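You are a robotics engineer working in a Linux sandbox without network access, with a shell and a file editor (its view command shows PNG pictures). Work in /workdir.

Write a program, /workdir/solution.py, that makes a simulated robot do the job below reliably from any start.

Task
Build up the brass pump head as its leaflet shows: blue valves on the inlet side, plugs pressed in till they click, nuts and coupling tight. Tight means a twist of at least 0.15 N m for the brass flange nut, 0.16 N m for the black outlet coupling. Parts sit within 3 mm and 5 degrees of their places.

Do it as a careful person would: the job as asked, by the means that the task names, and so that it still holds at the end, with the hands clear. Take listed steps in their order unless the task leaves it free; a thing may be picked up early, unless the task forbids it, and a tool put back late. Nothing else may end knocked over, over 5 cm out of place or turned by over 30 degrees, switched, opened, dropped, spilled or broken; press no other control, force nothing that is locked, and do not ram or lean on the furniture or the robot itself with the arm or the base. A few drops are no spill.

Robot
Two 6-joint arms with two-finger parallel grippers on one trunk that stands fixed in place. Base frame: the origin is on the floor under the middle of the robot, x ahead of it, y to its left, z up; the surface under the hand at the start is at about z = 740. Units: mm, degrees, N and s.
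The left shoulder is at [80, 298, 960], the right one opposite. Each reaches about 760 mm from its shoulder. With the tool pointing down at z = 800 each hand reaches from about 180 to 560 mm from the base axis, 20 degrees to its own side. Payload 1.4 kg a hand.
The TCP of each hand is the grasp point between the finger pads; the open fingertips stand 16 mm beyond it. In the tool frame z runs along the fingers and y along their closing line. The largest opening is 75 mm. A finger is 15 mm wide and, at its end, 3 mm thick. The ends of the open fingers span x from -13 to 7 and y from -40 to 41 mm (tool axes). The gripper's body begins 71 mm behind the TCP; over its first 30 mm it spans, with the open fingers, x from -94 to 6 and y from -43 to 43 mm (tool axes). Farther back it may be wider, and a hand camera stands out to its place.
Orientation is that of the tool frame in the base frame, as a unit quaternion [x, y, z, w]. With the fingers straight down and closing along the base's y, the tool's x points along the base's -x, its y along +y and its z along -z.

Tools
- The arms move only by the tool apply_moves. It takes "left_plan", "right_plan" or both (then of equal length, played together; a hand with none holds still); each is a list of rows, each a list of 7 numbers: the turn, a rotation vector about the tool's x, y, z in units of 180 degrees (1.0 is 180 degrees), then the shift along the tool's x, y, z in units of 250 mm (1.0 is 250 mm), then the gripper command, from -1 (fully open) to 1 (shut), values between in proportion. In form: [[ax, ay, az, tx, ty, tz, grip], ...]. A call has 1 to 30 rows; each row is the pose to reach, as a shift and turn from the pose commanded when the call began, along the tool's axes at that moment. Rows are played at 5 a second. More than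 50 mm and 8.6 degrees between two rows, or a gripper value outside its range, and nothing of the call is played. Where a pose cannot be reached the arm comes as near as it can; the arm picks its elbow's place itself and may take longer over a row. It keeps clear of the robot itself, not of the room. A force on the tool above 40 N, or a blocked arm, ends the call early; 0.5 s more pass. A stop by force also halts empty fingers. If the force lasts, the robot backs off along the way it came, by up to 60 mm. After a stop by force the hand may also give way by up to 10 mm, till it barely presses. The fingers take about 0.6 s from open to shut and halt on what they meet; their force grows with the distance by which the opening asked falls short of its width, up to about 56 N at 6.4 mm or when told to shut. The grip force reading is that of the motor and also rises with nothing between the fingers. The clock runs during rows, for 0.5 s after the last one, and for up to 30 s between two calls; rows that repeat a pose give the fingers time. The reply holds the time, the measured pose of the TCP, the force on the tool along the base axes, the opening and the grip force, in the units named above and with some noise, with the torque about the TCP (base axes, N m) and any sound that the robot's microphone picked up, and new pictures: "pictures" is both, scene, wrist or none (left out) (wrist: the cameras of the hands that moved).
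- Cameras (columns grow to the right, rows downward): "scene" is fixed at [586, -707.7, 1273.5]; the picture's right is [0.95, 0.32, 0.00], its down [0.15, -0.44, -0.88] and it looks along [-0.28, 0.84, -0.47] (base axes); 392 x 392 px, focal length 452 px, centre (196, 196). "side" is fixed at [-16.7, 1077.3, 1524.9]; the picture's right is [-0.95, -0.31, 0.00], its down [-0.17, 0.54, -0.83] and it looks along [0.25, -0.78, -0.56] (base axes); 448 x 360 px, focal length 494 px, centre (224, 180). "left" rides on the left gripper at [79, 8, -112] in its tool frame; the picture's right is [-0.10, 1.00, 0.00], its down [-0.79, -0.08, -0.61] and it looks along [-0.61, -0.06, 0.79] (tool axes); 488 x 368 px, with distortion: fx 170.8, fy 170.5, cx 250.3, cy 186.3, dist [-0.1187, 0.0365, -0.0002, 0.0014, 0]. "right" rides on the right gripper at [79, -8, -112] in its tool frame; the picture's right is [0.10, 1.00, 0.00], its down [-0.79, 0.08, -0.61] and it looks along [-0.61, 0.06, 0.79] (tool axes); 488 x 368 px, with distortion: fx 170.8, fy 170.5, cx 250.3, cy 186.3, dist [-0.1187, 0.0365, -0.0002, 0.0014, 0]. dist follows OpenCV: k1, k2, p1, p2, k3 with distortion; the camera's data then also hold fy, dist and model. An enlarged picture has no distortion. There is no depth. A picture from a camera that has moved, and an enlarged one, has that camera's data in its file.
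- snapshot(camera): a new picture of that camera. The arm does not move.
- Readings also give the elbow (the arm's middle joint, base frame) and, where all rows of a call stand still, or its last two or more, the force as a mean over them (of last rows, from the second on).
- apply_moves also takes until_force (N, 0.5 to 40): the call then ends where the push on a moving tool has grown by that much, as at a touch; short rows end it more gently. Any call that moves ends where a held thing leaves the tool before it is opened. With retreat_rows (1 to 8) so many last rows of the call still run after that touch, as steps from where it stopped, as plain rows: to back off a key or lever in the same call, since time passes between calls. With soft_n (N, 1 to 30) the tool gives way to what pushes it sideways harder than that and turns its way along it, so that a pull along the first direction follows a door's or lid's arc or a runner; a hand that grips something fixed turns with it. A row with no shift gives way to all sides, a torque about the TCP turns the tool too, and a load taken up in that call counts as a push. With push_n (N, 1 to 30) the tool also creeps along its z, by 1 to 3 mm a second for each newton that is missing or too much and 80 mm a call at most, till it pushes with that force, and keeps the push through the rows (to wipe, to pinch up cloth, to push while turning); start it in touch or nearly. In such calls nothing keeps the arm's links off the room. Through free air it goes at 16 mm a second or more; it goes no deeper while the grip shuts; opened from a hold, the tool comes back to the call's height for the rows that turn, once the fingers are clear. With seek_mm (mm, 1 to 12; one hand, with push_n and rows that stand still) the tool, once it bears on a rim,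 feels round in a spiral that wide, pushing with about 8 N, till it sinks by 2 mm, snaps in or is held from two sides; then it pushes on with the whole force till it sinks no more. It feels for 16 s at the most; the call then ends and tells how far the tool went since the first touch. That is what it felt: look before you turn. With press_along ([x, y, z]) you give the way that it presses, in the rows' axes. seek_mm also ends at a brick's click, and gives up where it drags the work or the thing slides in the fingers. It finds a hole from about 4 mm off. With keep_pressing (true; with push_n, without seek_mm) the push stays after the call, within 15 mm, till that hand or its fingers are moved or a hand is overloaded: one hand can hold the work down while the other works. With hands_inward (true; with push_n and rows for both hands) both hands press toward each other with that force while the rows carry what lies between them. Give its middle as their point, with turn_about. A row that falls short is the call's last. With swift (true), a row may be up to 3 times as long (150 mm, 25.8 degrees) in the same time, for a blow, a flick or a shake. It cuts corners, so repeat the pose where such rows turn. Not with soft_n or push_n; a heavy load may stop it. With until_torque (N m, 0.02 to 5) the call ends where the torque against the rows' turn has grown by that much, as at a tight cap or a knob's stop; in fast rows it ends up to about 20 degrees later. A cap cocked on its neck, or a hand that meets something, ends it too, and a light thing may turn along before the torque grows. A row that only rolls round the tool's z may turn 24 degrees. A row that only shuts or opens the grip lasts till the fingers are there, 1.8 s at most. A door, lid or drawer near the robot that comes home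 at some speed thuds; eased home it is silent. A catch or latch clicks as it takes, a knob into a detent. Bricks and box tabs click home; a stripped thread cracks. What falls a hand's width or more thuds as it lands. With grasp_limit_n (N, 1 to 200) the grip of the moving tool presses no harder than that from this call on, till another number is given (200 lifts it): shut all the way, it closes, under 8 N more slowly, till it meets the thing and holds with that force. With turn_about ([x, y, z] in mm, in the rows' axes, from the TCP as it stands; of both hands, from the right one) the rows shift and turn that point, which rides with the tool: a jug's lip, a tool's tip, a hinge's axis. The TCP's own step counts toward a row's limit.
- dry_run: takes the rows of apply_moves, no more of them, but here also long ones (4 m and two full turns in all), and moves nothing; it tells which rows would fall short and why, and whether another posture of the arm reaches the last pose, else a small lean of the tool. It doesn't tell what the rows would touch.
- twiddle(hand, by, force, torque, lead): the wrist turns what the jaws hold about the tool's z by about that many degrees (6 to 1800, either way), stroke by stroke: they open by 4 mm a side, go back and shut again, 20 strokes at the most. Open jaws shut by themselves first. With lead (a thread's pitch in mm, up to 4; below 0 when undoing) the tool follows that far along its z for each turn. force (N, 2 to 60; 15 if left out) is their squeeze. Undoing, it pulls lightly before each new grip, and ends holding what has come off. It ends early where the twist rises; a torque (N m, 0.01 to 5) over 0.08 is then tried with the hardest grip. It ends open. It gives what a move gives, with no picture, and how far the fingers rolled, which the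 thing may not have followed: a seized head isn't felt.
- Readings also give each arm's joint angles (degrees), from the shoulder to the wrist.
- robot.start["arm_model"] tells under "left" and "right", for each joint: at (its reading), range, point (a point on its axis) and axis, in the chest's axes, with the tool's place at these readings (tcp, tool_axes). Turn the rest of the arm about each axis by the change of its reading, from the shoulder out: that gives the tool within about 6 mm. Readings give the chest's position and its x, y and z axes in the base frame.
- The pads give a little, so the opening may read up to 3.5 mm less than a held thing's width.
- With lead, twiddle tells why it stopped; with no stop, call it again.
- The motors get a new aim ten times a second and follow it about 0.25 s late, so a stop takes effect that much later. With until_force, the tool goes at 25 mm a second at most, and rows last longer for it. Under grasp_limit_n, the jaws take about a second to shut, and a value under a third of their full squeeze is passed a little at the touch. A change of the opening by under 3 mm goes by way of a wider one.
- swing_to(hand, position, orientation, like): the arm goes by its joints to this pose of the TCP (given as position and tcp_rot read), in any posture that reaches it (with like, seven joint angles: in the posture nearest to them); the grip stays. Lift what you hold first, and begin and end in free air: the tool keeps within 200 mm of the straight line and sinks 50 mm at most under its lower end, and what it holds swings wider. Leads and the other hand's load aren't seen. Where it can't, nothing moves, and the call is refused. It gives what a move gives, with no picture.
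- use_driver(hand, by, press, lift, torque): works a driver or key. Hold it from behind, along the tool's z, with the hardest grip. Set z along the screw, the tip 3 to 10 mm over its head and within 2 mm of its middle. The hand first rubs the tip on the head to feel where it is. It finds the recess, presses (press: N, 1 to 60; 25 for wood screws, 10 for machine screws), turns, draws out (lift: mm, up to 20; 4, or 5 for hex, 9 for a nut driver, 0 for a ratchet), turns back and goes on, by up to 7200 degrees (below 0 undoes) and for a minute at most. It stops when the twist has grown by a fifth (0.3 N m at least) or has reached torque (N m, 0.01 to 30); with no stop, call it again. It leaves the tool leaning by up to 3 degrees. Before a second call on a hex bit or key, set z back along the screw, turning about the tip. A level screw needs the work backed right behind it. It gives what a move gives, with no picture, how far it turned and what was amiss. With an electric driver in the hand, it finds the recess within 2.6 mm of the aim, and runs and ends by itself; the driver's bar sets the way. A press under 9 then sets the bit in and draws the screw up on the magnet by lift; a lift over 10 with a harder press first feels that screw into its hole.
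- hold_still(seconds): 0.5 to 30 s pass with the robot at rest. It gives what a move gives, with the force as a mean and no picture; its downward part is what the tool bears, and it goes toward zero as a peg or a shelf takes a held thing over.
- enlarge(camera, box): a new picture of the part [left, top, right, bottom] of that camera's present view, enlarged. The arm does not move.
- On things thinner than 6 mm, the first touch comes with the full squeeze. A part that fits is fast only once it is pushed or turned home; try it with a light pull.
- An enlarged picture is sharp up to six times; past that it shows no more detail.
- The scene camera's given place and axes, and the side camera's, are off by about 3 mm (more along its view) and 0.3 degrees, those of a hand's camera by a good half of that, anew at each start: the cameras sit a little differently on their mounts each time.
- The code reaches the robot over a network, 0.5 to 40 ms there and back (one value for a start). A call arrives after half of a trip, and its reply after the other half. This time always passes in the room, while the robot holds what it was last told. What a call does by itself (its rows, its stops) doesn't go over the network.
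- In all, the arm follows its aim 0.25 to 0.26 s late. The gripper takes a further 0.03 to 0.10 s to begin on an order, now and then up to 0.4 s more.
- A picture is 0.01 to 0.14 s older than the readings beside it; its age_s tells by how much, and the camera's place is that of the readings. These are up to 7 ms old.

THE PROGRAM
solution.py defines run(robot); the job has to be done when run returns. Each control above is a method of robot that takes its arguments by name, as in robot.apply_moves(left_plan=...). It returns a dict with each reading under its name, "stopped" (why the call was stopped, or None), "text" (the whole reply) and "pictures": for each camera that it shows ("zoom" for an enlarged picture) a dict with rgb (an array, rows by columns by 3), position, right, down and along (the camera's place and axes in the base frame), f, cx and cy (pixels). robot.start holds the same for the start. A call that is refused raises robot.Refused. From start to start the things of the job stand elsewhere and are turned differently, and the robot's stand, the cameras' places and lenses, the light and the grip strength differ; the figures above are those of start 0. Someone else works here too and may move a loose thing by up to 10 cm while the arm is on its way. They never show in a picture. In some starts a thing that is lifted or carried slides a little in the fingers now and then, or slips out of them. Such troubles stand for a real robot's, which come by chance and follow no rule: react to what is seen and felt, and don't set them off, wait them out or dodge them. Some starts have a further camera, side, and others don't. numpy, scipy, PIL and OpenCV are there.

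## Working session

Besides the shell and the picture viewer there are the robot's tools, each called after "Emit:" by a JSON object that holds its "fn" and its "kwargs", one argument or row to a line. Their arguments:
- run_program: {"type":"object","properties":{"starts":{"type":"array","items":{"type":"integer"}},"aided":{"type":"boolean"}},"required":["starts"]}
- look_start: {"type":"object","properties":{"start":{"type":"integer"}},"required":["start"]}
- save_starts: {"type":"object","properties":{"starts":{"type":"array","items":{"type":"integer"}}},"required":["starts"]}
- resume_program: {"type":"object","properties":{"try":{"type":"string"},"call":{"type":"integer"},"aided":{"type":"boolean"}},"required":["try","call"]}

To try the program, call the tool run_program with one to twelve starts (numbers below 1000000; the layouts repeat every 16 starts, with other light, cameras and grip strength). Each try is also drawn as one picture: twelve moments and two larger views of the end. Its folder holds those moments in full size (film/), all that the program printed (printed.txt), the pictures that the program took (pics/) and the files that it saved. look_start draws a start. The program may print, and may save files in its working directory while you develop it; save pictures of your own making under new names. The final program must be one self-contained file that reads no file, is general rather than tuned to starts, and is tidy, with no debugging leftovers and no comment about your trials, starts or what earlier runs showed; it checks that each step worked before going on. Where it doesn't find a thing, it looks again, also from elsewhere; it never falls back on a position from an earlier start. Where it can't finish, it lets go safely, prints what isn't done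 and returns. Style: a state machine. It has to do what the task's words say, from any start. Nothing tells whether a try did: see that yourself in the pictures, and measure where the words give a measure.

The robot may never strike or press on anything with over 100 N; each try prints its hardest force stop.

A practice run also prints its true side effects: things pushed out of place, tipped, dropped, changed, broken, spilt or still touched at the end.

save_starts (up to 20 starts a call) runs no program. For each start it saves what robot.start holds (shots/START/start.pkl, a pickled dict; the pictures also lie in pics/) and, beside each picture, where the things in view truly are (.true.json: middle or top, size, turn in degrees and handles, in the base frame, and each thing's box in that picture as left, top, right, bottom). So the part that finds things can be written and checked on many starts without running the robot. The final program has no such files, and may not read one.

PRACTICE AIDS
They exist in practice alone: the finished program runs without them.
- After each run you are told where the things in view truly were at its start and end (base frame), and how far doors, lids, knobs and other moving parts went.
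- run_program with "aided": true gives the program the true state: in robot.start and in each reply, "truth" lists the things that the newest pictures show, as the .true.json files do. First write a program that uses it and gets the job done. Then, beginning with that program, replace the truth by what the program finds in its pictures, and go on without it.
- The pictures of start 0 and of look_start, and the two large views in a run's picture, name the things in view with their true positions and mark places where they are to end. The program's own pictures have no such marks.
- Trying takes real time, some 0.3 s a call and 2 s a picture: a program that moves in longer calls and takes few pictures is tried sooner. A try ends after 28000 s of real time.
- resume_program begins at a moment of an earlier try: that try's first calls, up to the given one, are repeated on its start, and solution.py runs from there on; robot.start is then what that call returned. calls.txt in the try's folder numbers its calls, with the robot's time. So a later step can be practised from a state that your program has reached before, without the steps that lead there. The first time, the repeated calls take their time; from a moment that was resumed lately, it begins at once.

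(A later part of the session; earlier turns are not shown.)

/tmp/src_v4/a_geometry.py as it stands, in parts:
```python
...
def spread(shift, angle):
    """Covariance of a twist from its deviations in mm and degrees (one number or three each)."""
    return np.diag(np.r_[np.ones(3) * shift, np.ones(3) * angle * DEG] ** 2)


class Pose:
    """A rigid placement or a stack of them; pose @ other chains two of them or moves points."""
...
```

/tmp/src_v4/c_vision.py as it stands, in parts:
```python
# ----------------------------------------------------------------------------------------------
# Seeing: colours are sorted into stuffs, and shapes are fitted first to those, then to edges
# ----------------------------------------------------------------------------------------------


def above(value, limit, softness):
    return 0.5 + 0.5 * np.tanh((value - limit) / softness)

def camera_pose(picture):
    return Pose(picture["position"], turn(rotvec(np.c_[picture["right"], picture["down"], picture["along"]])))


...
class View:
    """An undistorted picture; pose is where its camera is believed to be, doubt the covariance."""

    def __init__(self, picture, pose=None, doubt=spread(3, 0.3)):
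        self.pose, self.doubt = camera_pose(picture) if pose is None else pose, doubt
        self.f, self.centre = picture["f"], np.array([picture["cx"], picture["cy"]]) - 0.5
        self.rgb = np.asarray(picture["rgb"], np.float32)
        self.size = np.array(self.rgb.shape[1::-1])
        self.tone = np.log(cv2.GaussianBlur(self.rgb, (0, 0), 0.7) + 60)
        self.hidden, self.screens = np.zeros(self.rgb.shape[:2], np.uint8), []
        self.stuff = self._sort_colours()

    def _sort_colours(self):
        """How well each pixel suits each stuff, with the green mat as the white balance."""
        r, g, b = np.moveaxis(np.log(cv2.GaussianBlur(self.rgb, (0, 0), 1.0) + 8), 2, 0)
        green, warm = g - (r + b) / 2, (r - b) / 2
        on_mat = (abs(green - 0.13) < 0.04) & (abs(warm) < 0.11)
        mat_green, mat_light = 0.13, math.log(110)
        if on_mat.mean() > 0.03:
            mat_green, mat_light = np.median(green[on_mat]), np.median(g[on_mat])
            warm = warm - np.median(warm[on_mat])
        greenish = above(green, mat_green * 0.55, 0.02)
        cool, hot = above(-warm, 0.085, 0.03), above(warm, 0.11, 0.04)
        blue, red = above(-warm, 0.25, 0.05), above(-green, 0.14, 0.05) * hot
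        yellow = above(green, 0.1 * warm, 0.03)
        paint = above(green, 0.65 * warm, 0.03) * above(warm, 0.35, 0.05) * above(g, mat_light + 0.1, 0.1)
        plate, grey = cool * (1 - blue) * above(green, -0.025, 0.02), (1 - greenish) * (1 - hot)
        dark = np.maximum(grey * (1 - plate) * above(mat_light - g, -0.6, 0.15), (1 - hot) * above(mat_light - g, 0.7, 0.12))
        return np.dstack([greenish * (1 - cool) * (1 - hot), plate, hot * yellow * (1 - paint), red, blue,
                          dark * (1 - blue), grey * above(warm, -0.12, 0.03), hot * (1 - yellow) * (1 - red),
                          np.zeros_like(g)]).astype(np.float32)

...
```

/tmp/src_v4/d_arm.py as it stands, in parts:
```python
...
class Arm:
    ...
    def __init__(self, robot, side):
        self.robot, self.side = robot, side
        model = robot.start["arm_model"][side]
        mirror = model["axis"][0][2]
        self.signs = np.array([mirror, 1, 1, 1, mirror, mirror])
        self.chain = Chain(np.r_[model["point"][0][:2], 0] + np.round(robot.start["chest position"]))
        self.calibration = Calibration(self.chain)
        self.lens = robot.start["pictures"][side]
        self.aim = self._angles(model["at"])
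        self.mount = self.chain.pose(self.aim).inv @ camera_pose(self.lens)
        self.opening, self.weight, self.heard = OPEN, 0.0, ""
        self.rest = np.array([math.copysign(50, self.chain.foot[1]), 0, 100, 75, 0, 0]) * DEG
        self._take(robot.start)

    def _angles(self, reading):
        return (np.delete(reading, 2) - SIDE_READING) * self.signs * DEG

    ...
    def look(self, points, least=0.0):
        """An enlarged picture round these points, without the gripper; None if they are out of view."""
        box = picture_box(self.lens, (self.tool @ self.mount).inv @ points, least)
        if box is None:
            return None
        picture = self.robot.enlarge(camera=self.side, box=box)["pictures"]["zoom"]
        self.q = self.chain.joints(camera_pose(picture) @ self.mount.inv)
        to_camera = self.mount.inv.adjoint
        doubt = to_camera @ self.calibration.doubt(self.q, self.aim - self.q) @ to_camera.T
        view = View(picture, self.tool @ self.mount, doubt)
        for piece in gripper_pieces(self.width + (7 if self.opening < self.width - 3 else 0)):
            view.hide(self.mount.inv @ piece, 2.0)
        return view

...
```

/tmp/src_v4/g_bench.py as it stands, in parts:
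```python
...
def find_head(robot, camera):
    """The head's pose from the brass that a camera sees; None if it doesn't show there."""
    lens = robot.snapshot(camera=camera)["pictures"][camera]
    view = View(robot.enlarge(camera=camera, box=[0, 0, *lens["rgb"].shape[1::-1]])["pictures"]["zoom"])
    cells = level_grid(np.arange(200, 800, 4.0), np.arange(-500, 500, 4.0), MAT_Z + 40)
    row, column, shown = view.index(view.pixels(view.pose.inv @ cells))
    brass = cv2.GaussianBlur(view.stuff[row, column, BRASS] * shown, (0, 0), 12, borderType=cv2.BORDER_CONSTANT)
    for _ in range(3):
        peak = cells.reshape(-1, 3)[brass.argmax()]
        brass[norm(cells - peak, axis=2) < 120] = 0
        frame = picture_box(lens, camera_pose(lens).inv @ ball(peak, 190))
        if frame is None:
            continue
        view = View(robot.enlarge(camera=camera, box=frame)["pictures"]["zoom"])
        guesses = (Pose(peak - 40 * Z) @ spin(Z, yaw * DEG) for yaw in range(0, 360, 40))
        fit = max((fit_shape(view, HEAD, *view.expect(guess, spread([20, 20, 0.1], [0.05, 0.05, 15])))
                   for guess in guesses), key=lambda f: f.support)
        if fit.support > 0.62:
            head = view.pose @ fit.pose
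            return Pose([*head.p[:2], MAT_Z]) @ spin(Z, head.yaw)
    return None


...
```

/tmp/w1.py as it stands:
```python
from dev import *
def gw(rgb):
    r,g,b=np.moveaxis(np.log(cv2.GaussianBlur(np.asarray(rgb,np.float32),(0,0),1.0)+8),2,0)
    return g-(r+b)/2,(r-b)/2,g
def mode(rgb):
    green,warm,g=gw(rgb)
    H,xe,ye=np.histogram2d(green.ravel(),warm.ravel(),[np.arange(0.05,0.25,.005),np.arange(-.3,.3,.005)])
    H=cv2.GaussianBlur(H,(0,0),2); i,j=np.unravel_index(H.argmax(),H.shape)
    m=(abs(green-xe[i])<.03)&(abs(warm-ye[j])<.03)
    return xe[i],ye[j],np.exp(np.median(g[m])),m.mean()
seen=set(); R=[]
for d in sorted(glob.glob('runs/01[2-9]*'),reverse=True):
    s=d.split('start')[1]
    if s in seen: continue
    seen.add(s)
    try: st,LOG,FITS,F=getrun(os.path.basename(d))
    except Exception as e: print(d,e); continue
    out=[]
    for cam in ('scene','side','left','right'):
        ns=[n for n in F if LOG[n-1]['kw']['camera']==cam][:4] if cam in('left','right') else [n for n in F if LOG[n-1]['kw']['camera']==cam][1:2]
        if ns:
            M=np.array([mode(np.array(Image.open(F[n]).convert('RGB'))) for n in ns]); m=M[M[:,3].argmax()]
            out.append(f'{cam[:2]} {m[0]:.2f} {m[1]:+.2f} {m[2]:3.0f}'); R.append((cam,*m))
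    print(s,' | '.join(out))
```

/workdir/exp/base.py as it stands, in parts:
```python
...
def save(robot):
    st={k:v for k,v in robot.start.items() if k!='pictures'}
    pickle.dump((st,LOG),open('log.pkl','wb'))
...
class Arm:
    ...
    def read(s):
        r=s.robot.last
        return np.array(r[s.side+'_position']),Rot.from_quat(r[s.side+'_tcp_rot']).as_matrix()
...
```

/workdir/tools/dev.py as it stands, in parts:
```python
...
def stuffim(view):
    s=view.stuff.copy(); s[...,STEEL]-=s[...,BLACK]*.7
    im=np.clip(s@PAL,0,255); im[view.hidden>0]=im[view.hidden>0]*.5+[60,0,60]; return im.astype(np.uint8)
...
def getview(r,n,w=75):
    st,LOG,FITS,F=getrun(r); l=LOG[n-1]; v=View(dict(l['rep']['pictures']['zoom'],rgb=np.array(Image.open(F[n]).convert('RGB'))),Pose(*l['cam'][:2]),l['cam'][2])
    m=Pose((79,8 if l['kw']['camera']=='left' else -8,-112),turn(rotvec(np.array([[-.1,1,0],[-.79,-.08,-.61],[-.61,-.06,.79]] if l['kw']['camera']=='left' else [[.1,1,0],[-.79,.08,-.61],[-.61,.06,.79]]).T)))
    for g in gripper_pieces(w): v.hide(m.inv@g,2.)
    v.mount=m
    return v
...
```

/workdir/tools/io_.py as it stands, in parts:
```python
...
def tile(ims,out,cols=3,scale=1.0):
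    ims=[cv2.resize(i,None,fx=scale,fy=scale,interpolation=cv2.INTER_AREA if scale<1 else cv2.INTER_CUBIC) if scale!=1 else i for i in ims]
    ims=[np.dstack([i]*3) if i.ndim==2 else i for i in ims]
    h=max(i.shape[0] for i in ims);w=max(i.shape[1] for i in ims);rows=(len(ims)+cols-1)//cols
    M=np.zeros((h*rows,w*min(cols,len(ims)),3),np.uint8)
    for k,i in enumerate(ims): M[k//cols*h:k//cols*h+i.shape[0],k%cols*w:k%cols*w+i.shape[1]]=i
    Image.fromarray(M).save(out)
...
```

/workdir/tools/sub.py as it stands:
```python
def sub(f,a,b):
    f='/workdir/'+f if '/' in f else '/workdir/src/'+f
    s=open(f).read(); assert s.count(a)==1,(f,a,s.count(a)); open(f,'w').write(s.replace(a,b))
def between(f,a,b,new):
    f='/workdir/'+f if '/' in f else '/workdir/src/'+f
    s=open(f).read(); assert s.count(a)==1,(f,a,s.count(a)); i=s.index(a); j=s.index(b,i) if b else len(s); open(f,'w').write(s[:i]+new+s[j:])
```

```bash
cd /workdir && ls runs/019_start71 runs/019_start71/pics | head -20; cat > /tmp/w2.py <<'E'
from dev import *
exec(open('/tmp/w1.py').read().split('seen=set')[0])
for s in (71,61,65,56,48,23,17,44):
    d=sorted(glob.glob(f'runs/*_start{s}'))[-1]
    out=[]
    for cam in ('scene','side','left','right'):
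        f=glob.glob(d+f'/pics/000_{cam}.png')
        if f:
            m=mode(np.array(Image.open(f[0]).convert('RGB'))); out.append(f'{cam[:2]} {m[0]:.2f} {m[1]:+.2f} {m[2]:3.0f} {m[3]:.2f}')
    print(s,' | '.join(out))
for s in range(16):
    out=[]
    for cam in ('scene','side','left','right'):
        f=glob.glob(f'shots/{s}/pics/*_{cam}.png')
        if f:
            m=mode(np.array(Image.open(f[0]).convert('RGB'))); out.append(f'{cam[:2]} {m[0]:.2f} {m[1]:+.2f} {m[2]:3.0f} {m[3]:.2f}')
    print(s,' | '.join(out))
E
./py /tmp/w2.py
```

```text
runs/019_start71:
calls.txt
film
film.png
log.pkl
notes.txt
pics
printed.txt
snaps.pkl
solution.py

runs/019_start71/pics:
000_left.json
000_left.png
000_right.json
000_right.png
000_scene.json
000_scene.png
000_side.json
000_side.png
71 sc 0.13 +0.02 103 0.24 | si 0.12 +0.03  99 0.25 | le 0.13 +0.03 111 0.20 | ri 0.10 +0.12 105 0.09
61 sc 0.13 +0.02  95 0.21 | si 0.13 +0.03 113 0.29 | le 0.12 +0.02  87 0.27 | ri 0.11 +0.08  93 0.22
65 sc 0.12 -0.00 118 0.15 | si 0.13 -0.03 118 0.26 | le 0.12 +0.00 128 0.19 | ri 0.14 -0.07 123 0.19
56 sc 0.14 -0.07  91 0.20 | si 0.12 -0.03 131 0.24 | le 0.13 -0.03 100 0.23 | ri 0.14 -0.04 110 0.04
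48 sc 0.12 -0.01 105 0.16 | si 0.12 -0.01 132 0.22 | le 0.12 +0.01 106 0.32 | ri 0.14 -0.08 107 0.21
23 sc 0.12 -0.07 112 0.13 | si 0.11 -0.06 109 0.32 | le 0.10 -0.04 108 0.20 | ri 0.10 -0.01  91 0.15
17 sc 0.11 -0.01 105 0.21 | si 0.12 -0.03 102 0.25 | le 0.10 +0.03 106 0.30 | ri 0.11 -0.02 108 0.15
44 sc 0.13 -0.04 104 0.23 | si 0.14 -0.06 108 0.27 | le 0.16 -0.01 128 0.30 | ri 0.14 -0.02 110 0.20
0 sc 0.13 +0.04 133 0.29 | si 0.13 +0.05  96 0.17 | le 0.13 +0.03 131 0.31 | ri 0.12 +0.07 126 0.21
1 sc 0.12 +0.06  81 0.25 | si 0.11 +0.00  75 0.23 | le 0.13 -0.04 104 0.22 | ri 0.12 +0.00 115 0.19
2 sc 0.13 -0.01 101 0.22 | si 0.12 -0.01 108 0.32 | le 0.11 +0.00 112 0.29 | ri 0.12 +0.00 108 0.18
3 sc 0.12 +0.03  95 0.17 | si 0.14 -0.08  96 0.19 | le 0.12 -0.04  87 0.29 | ri 0.13 -0.03  75 0.24
4 sc 0.12 +0.02  98 0.25 | si 0.13 +0.01  96 0.19 | le 0.12 +0.02 115 0.26 | ri 0.13 -0.01  97 0.18
5 sc 0.12 +0.00 138 0.20 | si 0.12 +0.04 123 0.24 | le 0.12 +0.03 123 0.34 | ri 0.13 +0.02 114 0.21
6 sc 0.12 +0.01 118 0.17 | si 0.10 +0.01 117 0.30 | le 0.12 -0.00 117 0.31 | ri 0.10 -0.00 105 0.24
7 sc 0.11 -0.00 106 0.14 | si 0.11 +0.01 112 0.25 | le 0.12 -0.01 110 0.17 | ri 0.12 -0.00 109 0.15
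8 sc 0.14 +0.01 103 0.10 | si 0.13 +0.01 111 0.17 | le 0.14 +0.01 107 0.22 | ri 0.12 +0.03  88 0.17
9 sc 0.15 -0.00 101 0.17 | si 0.12 +0.02  94 0.25 | le 0.14 +0.02 109 0.27 | ri 0.14 +0.01 102 0.21
10 sc 0.14 -0.02 115 0.22 | si 0.13 -0.00 120 0.23 | le 0.12 -0.00 130 0.21 | ri 0.13 +0.00 108 0.16
11 sc 0.14 -0.02 103 0.16 | si 0.09 +0.06 100 0.28 | le 0.12 +0.02 102 0.24 | ri 0.12 -0.01  99 0.18
12 sc 0.13 -0.01  98 0.23 | si 0.13 -0.04  97 0.22 | le 0.12 -0.01 109 0.32 | ri 0.11 +0.01  88 0.20
13 sc 0.14 +0.00 114 0.25 | si 0.14 -0.01 119 0.24 | le 0.14 +0.01 119 0.28 | ri 0.13 +0.02 118 0.22
14 sc 0.12 -0.03 113 0.10 | si 0.12 -0.03 115 0.18 | le 0.12 -0.03 122 0.31 | ri 0.11 -0.02 105 0.21
15 sc 0.12 -0.03 100 0.12 | si 0.11 +0.00 114 0.27 | le 0.11 +0.02 115 0.26 | ri 0.12 +0.01 109 0.24
```

```bash
cd /workdir && cat > /tmp/e1.py <<'E'
from sub import *
sub('src/c_vision.py','''def camera_pose(picture):''','''def hues(rgb):
    """How green, how warm and how light each pixel is."""
    r, g, b = np.moveaxis(np.log(cv2.GaussianBlur(np.asarray(rgb, np.float32), (0, 0), 1.0) + 8), 2, 0)
    return np.dstack([g - (r + b) / 2, (r - b) / 2, g])


def mat_hue(hue, guess=MAT_HUE, reaches=((0.07, 0.2), (0.04, 0.1), (0.03, 0.05))):
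    """How the green mat looks among these hues; it serves as the white balance."""
    for reach in reaches:
        near = (abs(hue - guess)[..., :2] < reach).all(-1)
        guess = np.median(hue[near], 0) if near.mean() > 0.025 else guess
    return guess


def camera_pose(picture):''')
sub('src/c_vision.py','''# ----------------------------------------------------------------------------------------------


def above''','''# ----------------------------------------------------------------------------------------------

MAT_HUE = np.array([0.13, 0.0, 4.7])


def above''')
sub('src/c_vision.py','''def __init__(self, picture, pose=None, doubt=spread(3, 0.3)):''','''def __init__(self, picture, tint, pose=None, doubt=spread(3, 0.3)):''')
sub('src/c_vision.py','self._sort_colours()','self._sort_colours(tint)')
between('src/c_vision.py','    def _sort_colours(self):','        cool, hot =','''    def _sort_colours(self, tint):
        """How well each pixel suits each stuff; tint is the hue that the mat has in this camera."""
        hue = hues(self.rgb)
        green, warm, light = np.moveaxis(hue - mat_hue(hue, tint, [(0.03, 0.05)]) + MAT_HUE * X, 2, 0)
        greenish = above(green, 0.07, 0.02)
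''')
sub('src/c_vision.py','above(g, mat_light + 0.1, 0.1)','above(light, 0.1, 0.1)')
sub('src/c_vision.py','above(mat_light - g, -0.6, 0.15), (1 - hot) * above(mat_light - g, 0.7, 0.12))','above(-light, -0.6, 0.15), (1 - hot) * above(-light, 0.7, 0.12))')
sub('src/g_bench.py','''    view = View(robot.enlarge(camera=camera, box=[0, 0, *lens["rgb"].shape[1::-1]])["pictures"]["zoom"])''','''    tint = mat_hue(hues(lens["rgb"]))
    view = View(robot.enlarge(camera=camera, box=[0, 0, *lens["rgb"].shape[1::-1]])["pictures"]["zoom"], tint)''')
sub('src/g_bench.py','''box=frame)["pictures"]["zoom"])''','''box=frame)["pictures"]["zoom"], tint)''')
sub('src/d_arm.py','''        self.aim = self._angles(model["at"])''','''        self.tint = mat_hue(hues(self.lens["rgb"]))
        self.aim = self._angles(model["at"])''')
sub('src/d_arm.py','View(picture, self.tool @ self.mount, doubt)','View(picture, self.tint, self.tool @ self.mount, doubt)')
sub('tools/dev.py',"convert('RGB'))),Pose(*l['cam'][:2])","convert('RGB'))),gettint(r,l['kw']['camera']),Pose(*l['cam'][:2])")
open('tools/dev.py','a').write('''
_T={}
def gettint(r,cam):
    if (r,cam) not in _T:
        f=glob.glob(f'/workdir/runs/{r}*/pics/000_{cam}.png'); _T[r,cam]=mat_hue(hues(np.array(Image.open(f[0]).convert('RGB')))) if f else MAT_HUE
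    return _T[r,cam]
import functools
getrun=functools.lru_cache(4)(getrun)
''')
E
cat tools/sub.py; ./py /tmp/e1.py; sed -n 45,70p src/c_vision.py; grep -n "View(" tools/*.py
cat > /tmp/w3.py <<'E'
from dev import *
ims=[]
for r,cam in (('019_start71','right'),('019_start65','right'),('012_start17','left')):
    st,LOG,FITS,F=getrun(r); print(r,gettint(r,cam))
    ns=[n for n in F if LOG[n-1]['kw']['camera']==cam and 'cam' in LOG[n-1]]
    for n in (ns[0],ns[len(ns)//2]):
        v=getview(r,n); ims+=[v.rgb.astype(np.uint8),stuffim(v)]
Image.fromarray(tile(ims,4,380)).save('view/w3.png')
E
./py /tmp/w3.py
```

```text
def sub(f,a,b):
    f='/workdir/'+f if '/' in f else '/workdir/src/'+f
    s=open(f).read(); assert s.count(a)==1,(f,a,s.count(a)); open(f,'w').write(s.replace(a,b))
def between(f,a,b,new):
    f='/workdir/'+f if '/' in f else '/workdir/src/'+f
    s=open(f).read(); assert s.count(a)==1,(f,a,s.count(a)); i=s.index(a); j=s.index(b,i) if b else len(s); open(f,'w').write(s[:i]+new+s[j:])
    """An undistorted picture; pose is where its camera is believed to be, doubt the covariance."""

    def __init__(self, picture, tint, pose=None, doubt=spread(3, 0.3)):
        self.pose, self.doubt = camera_pose(picture) if pose is None else pose, doubt
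        self.f, self.centre = picture["f"], np.array([picture["cx"], picture["cy"]]) - 0.5
        self.rgb = np.asarray(picture["rgb"], np.float32)
        self.size = np.array(self.rgb.shape[1::-1])
        self.tone = np.log(cv2.GaussianBlur(self.rgb, (0, 0), 0.7) + 60)
        self.hidden, self.screens = np.zeros(self.rgb.shape[:2], np.uint8), []
        self.stuff = self._sort_colours(tint)

    def _sort_colours(self, tint):
        """How well each pixel suits each stuff; tint is the hue that the mat has in this camera."""
        hue = hues(self.rgb)
        green, warm, light = np.moveaxis(hue - mat_hue(hue, tint, [(0.03, 0.05)]) + MAT_HUE * X, 2, 0)
        greenish = above(green, 0.07, 0.02)
        cool, hot = above(-warm, 0.085, 0.03), above(warm, 0.11, 0.04)
        blue, red = above(-warm, 0.25, 0.05), above(-green, 0.14, 0.05) * hot
        yellow = above(green, 0.1 * warm, 0.03)
        paint = above(green, 0.65 * warm, 0.03) * above(warm, 0.35, 0.05) * above(light, 0.1, 0.1)
        plate, grey = cool * (1 - blue) * above(green, -0.025, 0.02), (1 - greenish) * (1 - hot)
        dark = np.maximum(grey * (1 - plate) * above(-light, -0.6, 0.15), (1 - hot) * above(-light, 0.7, 0.12))
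        return np.dstack([greenish * (1 - cool) * (1 - hot), plate, hot * yellow * (1 - paint), red, blue,
                          dark * (1 - blue), grey * above(warm, -0.12, 0.03), hot * (1 - yellow) * (1 - red),
                          np.zeros_like(g)]).astype(np.float32)

tools/dev.py:57:    st,LOG,FITS,F=getrun(r); l=LOG[n-1]; v=View(dict(l['rep']['pictures']['zoom'],rgb=np.array(Image.open(F[n]).convert('RGB'))),gettint(r,l['kw']['camera']),Pose(*l['cam'][:2]),l['cam'][2])
tools/idtest.py:9:        v=View(load(P[d['n']]),Pose(*d['cam']),d['doubt']); v.hidden=cv2.imdecode(d['hidden'],0); t0=time.time()
019_start71 [0.1  0.12 4.65]Traceback (most recent call last):
  File "/tmp/w3.py", line 7, in <module>
    v=getview(r,n); ims+=[v.rgb.astype(np.uint8),stuffim(v)]
  File "/workdir/tools/dev.py", line 57, in getview
    st,LOG,FITS,F=getrun(r); l=LOG[n-1]; v=View(dict(l['rep']['pictures']['zoom'],rgb=np.array(Image.open(F[n]).convert('RGB'))),gettint(r,l['kw']['camera']),Pose(*l['cam'][:2]),l['cam'][2])
                                           ~~~~^^^^^^^^^^^^^^^^^^^^^^^^^^^^^^^^^^^^^^^^^^^^^^^^^^^^^^^^^^^^^^^^^^^^^^^^^^^^^^^^^^^^^^^^^^^^^^^^^^^^^^^^^^^^^^^^^^^^^^^^^^^^^^^^^^^^^^^^^^^^^^^
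  File "/workdir/src/c_vision.py", line 54, in __init__
    self.stuff = self._sort_colours(tint)
                 ~~~~~~~~~~~~~~~~~~^^^^^^
  File "/workdir/src/c_vision.py", line 69, in _sort_colours
    np.zeros_like(g)]).astype(np.float32)
                  ^
NameError: name 'g' is not defined
```

```bash
cd /workdir && sed -i 's/np.zeros_like(g)\]/np.zeros_like(light)]/' src/c_vision.py && sed -i "s/View(load(P\[d\['n'\]\]),Pose/View(load(P[d['n']]),mat_hue(hues(load(P[d['n']])['rgb'])),Pose/" tools/idtest.py && ./py /tmp/w3.py
```

```text
019_start71 [0.1  0.12 4.65]
019_start65 [ 0.14 -0.07  4.81]
012_start17 [0.1  0.03 4.67]Traceback (most recent call last):
  File "/tmp/w3.py", line 6, in <module>
    for n in (ns[0],ns[len(ns)//2]):
              ~~^^^
IndexError: list index out of range
```

View /workdir/view/w3.png

```text
The path /workdir/view/w3.png does not exist. Please provide a valid path.
```

```bash
cd /workdir && sed -i "s/('012_start17','left')/('017_start44','left')/" /tmp/w3.py && ./py /tmp/w3.py
```

```text
019_start71 [0.1  0.12 4.65]
019_start65 [ 0.14 -0.07  4.81]
017_start44 [ 0.16 -0.01  4.85]Traceback (most recent call last):
    format = EXTENSION[ext]
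             ~~~~~~~~~^^^^^
KeyError: ''

The above exception was the direct cause of the following exception:

Traceback (most recent call last):
  File "/tmp/w3.py", line 8, in <module>
    Image.fromarray(tile(ims,4,380)).save('view/w3.png')
                    ~~~~^^^^^^^^^^^
  File "/workdir/tools/io_.py", line 26, in tile
    Image.fromarray(M).save(out)
    ~~~~~~~~~~~~~~~~~~~~~~~^^^^^
ValueError: unknown file extension: 
```

View /workdir/view/w3.png

```text
The path /workdir/view/w3.png does not exist. Please provide a valid path.
```

```bash
cd /workdir && sed -n 15,27p tools/io_.py; sed -i "s#^Image.fromarray(tile.*#tile(ims,'view/w3.png',4,380)#" /tmp/w3.py && ./py /tmp/w3.py
```

```text
    for p,uv in obs:
        d=ray(p,uv);M=np.eye(3)-np.outer(d,d);A+=M;b+=M@p['position']
    return np.linalg.solve(A,b)
def onz(p,uv,z):
    d=ray(p,uv); return p['position']+d*(z-p['position'][2])/d[2]
def tile(ims,out,cols=3,scale=1.0):
    ims=[cv2.resize(i,None,fx=scale,fy=scale,interpolation=cv2.INTER_AREA if scale<1 else cv2.INTER_CUBIC) if scale!=1 else i for i in ims]
    ims=[np.dstack([i]*3) if i.ndim==2 else i for i in ims]
    h=max(i.shape[0] for i in ims);w=max(i.shape[1] for i in ims);rows=(len(ims)+cols-1)//cols
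    M=np.zeros((h*rows,w*min(cols,len(ims)),3),np.uint8)
    for k,i in enumerate(ims): M[k//cols*h:k//cols*h+i.shape[0],k%cols*w:k%cols*w+i.shape[1]]=i
    Image.fromarray(M).save(out)
def plot(series,title='',size=(380,300),lim=None,line=False):
019_start71 [0.1  0.12 4.65]
019_start65 [ 0.14 -0.07  4.81]
017_start44 [ 0.16 -0.01  4.85]Traceback (most recent call last):
  File "/tmp/w3.py", line 8, in <module>
    tile(ims,'view/w3.png',4,380)
    ~~~~^^^^^^^^^^^^^^^^^^^^^^^^^
  File "/workdir/tools/io_.py", line 21, in tile
    ims=[cv2.resize(i,None,fx=scale,fy=scale,interpolation=cv2.INTER_AREA if scale<1 else cv2.INTER_CUBIC) if scale!=1 else i for i in ims]
         ~~~~~~~~~~^^^^^^^^^^^^^^^^^^^^^^^^^^^^^^^^^^^^^^^^^^^^^^^^^^^^^^^^^^^^^^^^^^^^^^^^^^^^^^^^^^^^^^^
cv2.error: OpenCV(4.12.0) /io/opencv/modules/core/src/alloc.cpp:73: error: (-4:Insufficient memory) Failed to allocate 78641395200 bytes in function 'OutOfMemoryError'
```

```bash
cd /workdir && sed -i "s#4,380)#4,0.8)#" /tmp/w3.py && ./py /tmp/w3.py
```

```text
019_start71 [0.1  0.12 4.65]
019_start65 [ 0.14 -0.07  4.81]
017_start44 [ 0.16 -0.01  4.85]
```

View /workdir/view/w3.png

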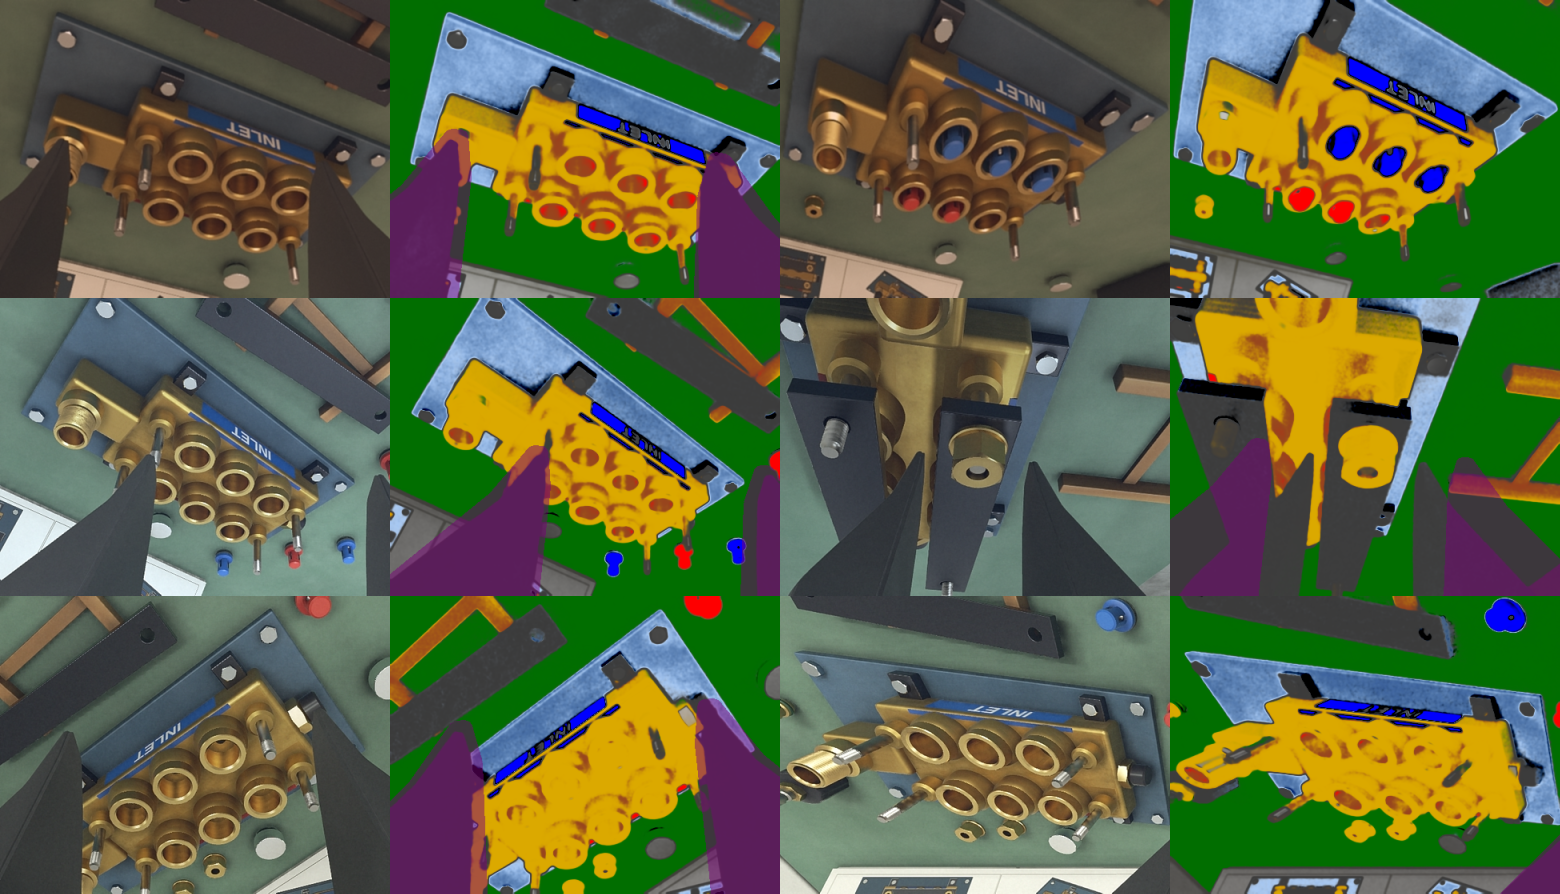

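```bash
cd /workdir && cat runs/019_start78/printed.txt | head -20; grep -n "CHOOSE nut" runs/019_start78/notes.txt; awk '/CHOOSE nut/{c++} c>=1&&c<=2' runs/019_start78/notes.txt | grep -v "trim\|  start " | cut -c1-170 | head -120
```

```text
GRASP: the fingers didn't close on the cover
SCREW: the right arm was stopped: stopped in row 11 (right hand): the held thing left the tool; the commanded pose is now the measured one
SCREW: the fingers didn't close on the nut
SCREW: the left arm was stopped: stopped in row 12 (left hand): the held thing left the tool; the commanded pose is now the measured one
ALIGN: the head doesn't show behind the nut
The pump head is built up.
calls 1336 sim 2166 real 3510 cpu 178
415:[499 688s] CHOOSE nut (-27.0, -76.0)
499:[641 988s] CHOOSE nut (-27.0, 76.0)
682:[886 1343s] CHOOSE nut (27.0, -76.0)
742:[1005 1600s] CHOOSE nut (27.0, 76.0)
762:[1033 1630s] CHOOSE nut (27.0, 76.0)
[499 688s] CHOOSE nut (-27.0, -76.0)
[499 688s]   plan right 5.18 [27. 56. 71. 30. 0. 6.] lean 20
[499 688s] APPROACH
[506 700s]   identify nut 0.82 [528.7 -67.8 746.9] tilt 0 heading -38
[506 700s]   plan right 4.69 [27. 57. 70. 31. 1. 7.] lean 20
[506 700s] GRASP
[507 705s]   down [-1.87 -0.05 -1.75]
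[508 706s]   width 18.20
[510 708s]   held 0.58 [-0.9 1.5 1.2 -0.4 0.5 0.3]
[510 708s]     slid 0.71 [-0.9 1.8 1. -0.2 0.3 0.9]
[510 708s] CARRY
[512 710s]   held 0.75 [-0.1 0. 0. 0.2 0.1 -0.]
[514 713s]   held 0.73 [0.1 0.1 0. 0.3 -0.2 -0.]
[518 720s]   peck 0 [0.15 1.06 -5.98] [0.5 -0.3] -0.00 -5.98
[521 723s]   seated 0.72 170 [-0. -0.05 7.54]
[521 723s] ENGAGE
[521 723s]   strokes right [0. 123.58 -56.42] 3.67
[524 728s]   sight 0.64 431 [0.81 -0.34 -2.02]
[524 728s]   seated 0.73 190 [-0.07 0.05 7.1]
[528 739s]   stroke 1 False 159.16 [-1.7 0.4 -3.3] 18.50 [0.07 -0.13 0.06]
[534 756s]   stroke 2 False 180.82 [-0.5 -1.2 -3.1] 18.00 [0.13 -0.13 0.07]
[539 772s]   stroke 3 False 179.46 [-0.4 -1.3 -3.] 18.00 [0.09 -0.1 0.1]
[545 789s]   stroke 4 False 179.73 [-0.4 -1.2 -4.1] 18.00 [0.08 -0.17 0.07]
[551 805s]   stroke 5 False 180.10 [-0.7 -1. -3.2] 18.50 [0. -0.14 0.05]
[555 814s]   sight 0.64 313 [-1.2 -0.48 -1.2]
[555 814s]   seated 0.74 175 [-0.43 -0.11 4.05]
[558 824s]   stroke 6 False 180.18 [0.2 -2.1 -3.6] 18.00 [0.07 -0.12 0.07]
[564 840s]   stroke 7 False 179.95 [-0.6 -0.9 -3.9] 18.20 [0.11 0.02 0.11]
[570 854s]   stroke 8 False 179.58 [-1.1 -0.2 -3.4] 18.50 [0.06 -0.06 0.12]
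[576 870s]   stroke 9 False 180.27 [-0.7 -1. -4.1] 18.00 [0.1 -0.1 0.07]
[582 886s]   stroke 10 False 179.64 [-1.4 0.4 -4.2] 18.20 [0.22 -0.21 0.05]
[586 894s]   seated 0.75 172 [-0.31 -0.35 1.36]
[588 897s]    >> apply_moves stopped in row 4 (right hand): the torque grew by the amount asked; the commanded pose is now the measured one
[589 898s]   stroke 11 True 6.88 [0.9 0.2 -2.6] 18.20 [-0.06 0.15 0.07]
[589 898s] TIGHTEN
[591 900s]   wrench 3.00 18.00 [-0.08 0.04 0.07] [-0.06 0.27 -0.87 0.51 -0.13 1.05] -70.50 
[597 911s]   stroke 12 False 175.02 [-1.4 -0.2 -3.1] 18.20 [0.06 -0.16 0.09]
[602 927s]   stroke 13 False 179.05 [-0.8 -1.3 -3.4] 18.00 [0. 0.05 0.13]
[608 943s]   stroke 14 True 178.85 [-1. -0.9 -3.2] 18.50 [0.13 -0.19 0.35]
[608 943s] TIGHTEN
[611 946s]   wrench 3.00 18.20 [0.17 -0.32 0.3] [-0.03 -0.65 0.69 -0.4 -0.06 2.35] 88.80 
[612 948s]   wrench 3.50 18.20 [0.28 -0.37 0.29] [-0.09 -0.55 0.59 -0.3 -0.05 2.22] 89.90 
[613 949s]   wrench 4.00 18.20 [0.33 -0.39 0.27] [-0.03 -0.74 0.89 -0.51 -0.05 2.64] 91.10 
[614 950s]   wrench 4.50 18.20 [0.17 -0.48 0.32] [0. -0.61 0.67 -0.35 -0.07 2.43] 93.00 
[615 951s]   wrench 4.50 18.20 [0.29 -0.48 0.31] [0.01 -0.72 0.85 -0.49 -0.08 2.75] 94.60 
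[616 952s]   wrench 5.00 18.20 [0.2 -0.41 0.29] [0.02 -0.53 0.55 -0.21 -0.11 2.46] 97.00 
[617 953s]   wrench 5.00 18.20 [0.03 -0.34 0.28] [0.12 -0.54 0.51 -0.18 0. 2.49] 99.40 
[618 954s]   wrench 5.50 18.20 [0.09 -0.43 0.28] [0.03 -0.6 0.63 -0.31 -0.04 2.61] 102.20 
[619 956s]    >> apply_moves heard: pop
[619 956s]   wrench 5.50 18.20 [-0.02 -0.47 0.16] [0.02 -0.62 0.6 -0.29 -0.1 2.25] 105.40 pop
[620 956s]    >> apply_moves heard: snap
[624 968s]    >> apply_moves stopped in row 11 (right hand): the held thing left the tool; the commanded pose is now the measured one
[625 968s] MISHAP the right arm was stopped: stopped in row 11 (right hand): the held thing left the tool; the commanded pose is now the measured one
[625 968s] RECOVER
[628 971s]   seated 0.77 163 [-0.36 -0.23 0.25]
[628 971s] ENGAGE
[628 971s]   strokes right [0. 123.58 -56.42] 3.67
[630 975s]   seated 0.77 171 [-0.31 -0.33 -0.26]
[633 980s]    >> apply_moves stopped in row 5 (right hand): the torque grew by the amount asked; the commanded pose is now the measured one
[634 981s]   stroke 16 True 21.85 [0.6 0.5 -0.2] 18.20 [-0.02 -0.2 -0.01]
[634 981s] TIGHTEN
[636 983s]   wrench 3.00 18.00 [-0.01 0. 0.37] [-0.22 0.23 -0.83 0.19 -0.12 2.51] -57.50 popsnap
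[637 984s]   wrench 3.50 18.00 [0.11 -0.03 0.52] [-0.04 0.31 -0.95 0.33 0.09 3.03] -57.40 popsnap
[641 988s]   seated 0.74 179 [-0.31 -0.46 0.48]
[641 988s] CHOOSE nut (-27.0, 76.0)
[641 988s]   plan left 4.48 [-16. 29. 124. 26. -0. -13.] lean 0
[641 988s] APPROACH
[647 998s]   identify nut 0.83 [324.4 214.6 746.9] tilt 0 heading -1
[647 998s]   plan left 3.98 [-16. 28. 124. 26. -0. -14.] lean 0
[647 998s] GRASP
[648 1002s]   down [1.44 -0.3 0.57]
[649 1004s]   width 18.00
[651 1005s]   held 0.65 [-0.5 1.2 -0.3 0. 1.2 -0.]
[651 1005s]     slid 0.66 [0. 1.2 -1.2 0. 1.6 -0.]
[651 1005s] CARRY
[653 1008s]   held 0.74 [-0.6 0.1 -0.8 -0. -1. 0.3]
[655 1010s]   held 0.78 [0.2 -0. -0.3 0.1 -0.6 0.]
[658 1016s]   peck 0 [-0.38 0.16 -3.18] [0.08 -0.18] -0.00 -3.18
[661 1019s]   held 0.76 [0.1 0. -0.1 0.1 -0.2 0.2]
[664 1024s]   peck 1 [-0.57 0.7 -3.98] [0.5 -0.52] -0.00 -3.98
[668 1028s]   sight 0.73 484 [-0.06 -1.16 -0.36]
[668 1028s]   seated 0.76 177 [-0.57 -0.46 8.32]
[668 1028s] ENGAGE
[668 1028s]   strokes left [0. 63.79 -116.21] 3.59
[671 1033s]   sight 0.66 384 [-1.74 -0.11 -0.13]
[671 1033s]   seated 0.76 192 [0.03 0. 6.36]
[675 1042s]   stroke 1 False 144.85 [-0.2 -0.6 -0.1] 18.50 [0.05 0.01 0.07]
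[681 1058s]   stroke 2 False 180.21 [0.9 1.4 -1.7] 18.50 [-0.05 -0.01 0.09]
[687 1074s]   stroke 3 False 179.77 [0.9 1.3 -1.1] 18.50 [-0.09 0. 0.12]
[693 1090s]   stroke 4 False 180.41 [0.2 0.4 -1.] 18.50 [-0.07 0.06 0.11]
[699 1106s]   stroke 5 False 179.59 [1. 1.5 -1.] 18.50 [-0.12 -0.01 0.2]
[703 1114s]   sight 0.71 267 [-1.56 -0.46 -0.01]
[703 1114s]   seated 0.78 178 [-0.86 0.26 3.53]
[705 1120s]   stroke 6 True 84.20 [-0.5 0.8 -0.6] 18.50 [-0.02 0.09 0.33]
[705 1120s] TIGHTEN
[708 1123s]   wrench 3.00 18.20 [0.2 -0.05 0.2] [-0.06 -0.1 -0.19 -0.05 0.02 1.81] -9.30 
[713 1130s]    >> apply_moves stopped in row 3 (left hand): the torque grew by the amount asked; the commanded pose is now the measured one
[714 1131s]   stroke 7 True 4.52 [-0.8 -0.7 -1.5] 18.50 [-0.13 -0.09 0.03]
[714 1131s] TIGHTEN
[716 1133s]   wrench 3.00 18.20 [0.08 -0.08 0.22] [-0.06 0.23 -0.77 0.39 -0.11 1.46] -60.21 
[717 1134s]   wrench 3.50 18.20 [0.09 0.02 0.24] [-0.14 0.28 -0.82 0.38 -0.18 1.81] -58.90 
[718 1136s]   wrench 4.00 18.20 [0.11 0.06 0.2] [-0.2 0.32 -0.91 0.48 -0.18 1.87] -57.20 
[723 1141s]    >> apply_moves stopped in row 4 (left hand): the torque grew by the amount asked; the commanded pose is now the measured one
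[724 1142s]   stroke 8 True 6.85 [0.4 -0.1 -1.5] 18.20 [-0.02 -0.09 0.09]
[724 1142s] TIGHTEN
[726 1144s]   wrench 3.00 18.00 [0.07 0.05 0.17] [-0.2 0.14 -0.61 0.28 -0.18 1.41] -53.90 
[731 1152s]   stroke 9 True 69.52 [0.5 0.4 -1.6] 18.50 [-0.22 0.01 0.36]
[731 1152s] TIGHTEN
[734 1155s]   wrench 3.00 18.20 [0.01 -0.08 0.21] [-0.19 -0.26 0.07 -0.13 -0.08 1.79] 8.90 
[735 1156s]   wrench 3.50 18.20 [-0.04 -0.18 0.21] [-0.17 -0.34 0.16 -0.27 -0.12 1.97] 9.90 
[736 1157s]   wrench 4.00 18.20 [-0.06 -0.22 0.24] [-0.24 -0.35 0.18 -0.2 -0.12 2.21] 11.10 
[737 1158s]   wrench 4.50 18.20 [0.03 -0.17 0.27] [-0.2 -0.36 0.16 -0.21 -0.15 2.26] 12.70 
[738 1159s]   wrench 4.50 18.20 [-0.07 -0.23 0.27] [-0.18 -0.39 0.23 -0.25 -0.02 2.36] 14.20 
[739 1160s]   wrench 5.00 18.20 [-0.09 -0.27 0.26] [-0.19 -0.44 0.33 -0.36 -0.08 2.21] 16.30 
[740 1162s]   wrench 5.00 18.20 [-0.09 -0.29 0.26] [-0.23 -0.47 0.36 -0.35 -0.16 2.21] 18.40 
[741 1163s]   wrench 5.50 18.20 [0.01 -0.25 0.3] [-0.18 -0.5 0.38 -0.38 -0.05 2.45] 20.70 
[742 1164s]   wrench 5.50 18.20 [-0.08 -0.32 0.26] [-0.21 -0.56 0.5 -0.42 -0.12 2.46] 23.00 
[743 1165s]   wrench 6.00 18.20 [-0.07 -0.34 0.27] [-0.17 -0.56 0.51 -0.44 -0.08 2.5] 25.71 
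[749 1177s]   stroke 10 True 133.10 [0.4 -1.5 -2.] 18.50 [0.02 0.1 0.43]
[749 1177s] TIGHTEN
```

```bash
cd /workdir && cat /tmp/b4.py; sed -n 27,45p tools/io_.py; for s in 48 49 51 55 56 57 58 60 61 62 63; do echo -n "018 $s: "; awk '/CHOOSE nut/{c=1} /CHOOSE coupling/{c=0} c&&/  stroke [0-9]/{t+=$6; s=s" "int($6)} c&&/seated/{s=s" ["$NF} END{print t, s}' runs/018_start$s/notes.txt; done; for s in 64 65 72 74 76 78 79; do echo -n "019 $s: "; awk '/CHOOSE nut \(-27.0, -76/{c=1} /CHOOSE nut \(-27.0, 76/{c=0} c&&/  stroke [0-9]/{t+=$6; s=s" "int($6)} c&&/seated/{s=s" ["$NF} END{print t, s}' runs/019_start$s/notes.txt; done
```

```text
from dev import *
# torque against the cumulated angle, for the last part of each screwed thing
for r in sys.argv[1:]:
    st,LOG,FITS,F=getrun(r); N=open(f'runs/{r}/notes.txt').read().split('\n')
    marks=[(int(l.split()[0][1:]),l.split('CHOOSE')[1]) for l in N if 'CHOOSE' in l]+[(len(LOG),'end')]
    for (a,name),(b,_) in zip(marks,marks[1:]):
        if not('nut' in name or 'coupl' in name): continue
        tot=0; out=[]; last={}
        for L in LOG[a:b]:
            if L['name'] not in('apply_moves','swing_to'): continue
            s='left' if 'left_plan' in L['kw'] or L['kw'].get('hand')=='left' else 'right'; rep=L['rep']
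            R=Rotation.from_quat(rep[s+'_tcp_rot']).as_matrix(); h=math.atan2(-R[0,1],R[1,1])
            shut=L['name']=='apply_moves' and L['kw'][s+'_plan'][0][6]==1
            if shut and 'grasp_limit_n' not in L['kw'] and ('until_torque' in L['kw'] or out and len(L['kw'][s+'_plan'])==3):
                tot+=-wrap(h-last[s])/DEG; out.append((tot,rep[s+'_ft_torque'][2],'until_torque' in L['kw'],bool(rep['stopped'])))
            last[s]=h
        if out: print(r[-2:],name,round(tot),' '.join(f"{'' if u else 'w'}{t-tot:.0f}:{q:.2f}{'!' if sp else ''}" for t,q,u,sp in out if t-tot>-420)[-260:])
def plot(series,title='',size=(380,300),lim=None,line=False):
    im=np.full((size[1],size[0],3),255,np.uint8); A=np.vstack([np.array(s).reshape(-1,2) for s in series])
    lo,hi=(A.min(0),A.max(0)) if lim is None else map(np.array,lim); sp=(hi-lo)*1.1+1e-9; lo=lo-sp*.045
    f=lambda p:(int((p[0]-lo[0])/sp[0]*size[0]),int(size[1]-(p[1]-lo[1])/sp[1]*size[1]))
    for ax in(0,1):
        st=10**np.floor(np.log10(sp[ax]/3)); st*=5 if sp[ax]/st>20 else 2 if sp[ax]/st>10 else 1
        for t in np.arange(np.ceil(lo[ax]/st)*st,lo[ax]+sp[ax],st):
            c=(120,)*3 if abs(t)<1e-9 else (225,)*3
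            if ax==0: x=f([t,0])[0]; cv2.line(im,(x,0),(x,size[1]),c); cv2.putText(im,'%g'%round(t,4),(x,size[1]-3),0,.33,(0,0,0))
            else: y=f([0,t])[1]; cv2.line(im,(0,y),(size[0],y),c); cv2.putText(im,'%g'%round(t,4),(1,y),0,.33,(0,0,0))
    for s,c in zip(series,[(220,0,0),(0,0,220),(0,150,0),(200,120,0),(150,0,150),(0,150,150),(0,0,0)]*5):
        s=np.array(s).reshape(-1,2)
        for p in s: cv2.circle(im,f(p),2,c,-1)
        if line:
            for a,b in zip(s,s[1:]): cv2.line(im,f(a),f(b),c)
    cv2.putText(im,title,(40,14),0,.45,(0,0,0)); cv2.rectangle(im,(0,0),(size[0]-1,size[1]-1),(0,0,0)); return im
018 48: 2159.78  [6.] [6.41] 178 180 180 180 180 [3.72] 180 180 179 179 180 [0.79] 179 180 [0.72]
018 49: 2160.86  [7.88] [7.96] 59 33 94 119 119 [6.37] 120 119 120 120 120 [4.37] 119 119 120 120 119 [2.25] 120 120 120 118 54 [0.5]
018 51: 2162.21  [9.23] [8.22] 56 148 180 180 180 [4.67] 179 180 180 179 179 [1.65] 180 179 156 [1.14]
018 55: 2160.95  [8.27] [8.23] 119 120 120 119 120 [6.15] 119 [5.75] [5.8] 120 119 120 [4.48] 120 119 120 120 118 [2.42] 120 119 120 119 [-0.26]
018 56: 2225.16  [7.89] [9.01] 159 180 179 180 180 [5.29] 179 180 179 181 179 [2.56] 180 179 84 [1.55]
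018 57: 688.48  [7.85] [7.5] 135 4 3 10 5 [7.37] 9 11 7 6 5 [7.24] 8 7 [6.99] [7.72] 8 26 [6.76] 11 10 5 5 7 [7.43] 9 7 9 9 6 [6.98] 9 149 25 9 145 [5.42] 5 8
018 58: 2217.52  [7.56] [7.15] 153 180 179 179 179 [4.77] 180 179 179 179 179 [1.46] 179 179 85 [-0.89]
018 60: 1133.24  [8.45] [8.39] 154 17 9 6 7 [7.84] 7 9 8 36 10 [6.92] 9 47 7 10 9 [7.17] 6 155 6 30 9 [7.11] 8 7 177 12 167 [4.3] 11 10 9 10 139 [4.21] 11 8
018 61: 1236.97  [7.82] [7.51] 5 4 132 4 7 [6.68] 8 10 12 136 5 [5.62] 6 13 154 4 5 [5.27] 3 4 10 9 4 [5.97] 137 6 173 12 5 [4.38] 3 157 6 173 5 [2.96] 3 6
018 62:  
018 63: 2158.27  [7.65] [8.24] 145 178 179 180 179 [5.02] 179 29 149 179 3 [3.1] 176 8 171 179 11 [1.05] 168 17 6 12 [0.59]
019 64: 2498.81  [6.92] [7.95] 153 179 180 179 179 [4.74] 180 179 180 180 180 [1.73] 179 180 178 [-1.14] [0.04] 180 [-1.54] [-0.14] 6 [0.01]
019 65: 2418.25  [6.71] [7.67] 117 120 120 120 120 [5.58] 120 120 120 120 120 [3.55] 120 120 120 119 120 [1.37] 120 121 119 119 54 [-0.4] [-0.7] [-0.27] 81 [-0.76]
019 72: 2303.34  [7.32] [7.47] 27 59 60 59 60 [6.26] 58 60 59 60 59 [5.16] 59 59 60 59 60 [4.09] 59 59 59 60 59 [3.08] 60 59 60 59 59 [2.12] 59 61 59 60 58 [0.96] 60 59 59 59 60 [0.07] 60 58 61 58 [-0.31]
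019 74: 2330.69  [6.97] [7.72] [7.46] [7.34] 116 119 119 119 [6.64] 120 120 119 120 119 [4.53] 120 119 120 120 119 [2.44] 120 120 119 119 119 [0.63] 54 [-0.25]
019 76: 2426.8  [7.62] [7.46] 141 179 179 180 179 [4.58] 179 179 180 179 179 [1.32] 180 179 179 85 [-0.08] [-0.35] [0.09] [-0.49] 40 [-0.17]
019 78: 2340.54  [7.54] [7.1] 159 180 179 179 180 [4.05] 180 179 179 180 179 [1.36] 6 175 179 178 [0.25] [-0.26] 21 [0.48]
019 79: 2325.43  [8.07] [8.52] 148 179 179 179 179 [5.1] 180 180 179 179 179 [1.96] 179 179 179 18 [0.56]
```

```bash
cd /workdir && ls runs/018_start48/film | head -30; ls runs/018_start48; ls runs/018_start48/pics | grep -v zoom | head; tail -5 runs/018_start48/calls.txt | cut -c1-200; grep -c . runs/018_start48/notes.txt; grep -h "heard" runs/01[89]*/notes.txt | sed 's/.*heard/heard/' | sort | uniq -c
```

```text
00_0s.png
01_29s.png
02_55s.png
03_89s.png
04_116s.png
05_167s.png
06_208s.png
07_299s.png
08_371s.png
09_516s.png
10_604s.png
11_688s.png
calls.txt
film
film.png
log.pkl
notes.txt
pics
printed.txt
snaps.pkl
solution.py
000_left.json
000_left.png
000_right.json
000_right.png
000_scene.json
000_scene.png
000_side.json
000_side.png
001_scene.json
001_scene.png
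441 679.9 s apply_moves
442 680.6 s apply_moves
443 681.5 s apply_moves
444 683.1 s apply_moves
445 688.2 s apply_moves
257
     17 heard: pop
      1 heard: pop | stopped in row 8 (left hand): the torque grew by the amount asked; the commanded pose is now the measured one
     69 heard: snap
      1 heard: snap | stopped in row 4 (right hand): the held thing left the tool; the commanded pose is now the measured one
      1 heard: snap | stopped in row 6 (right hand): the held thing left the tool; the commanded pose is now the measured one
```

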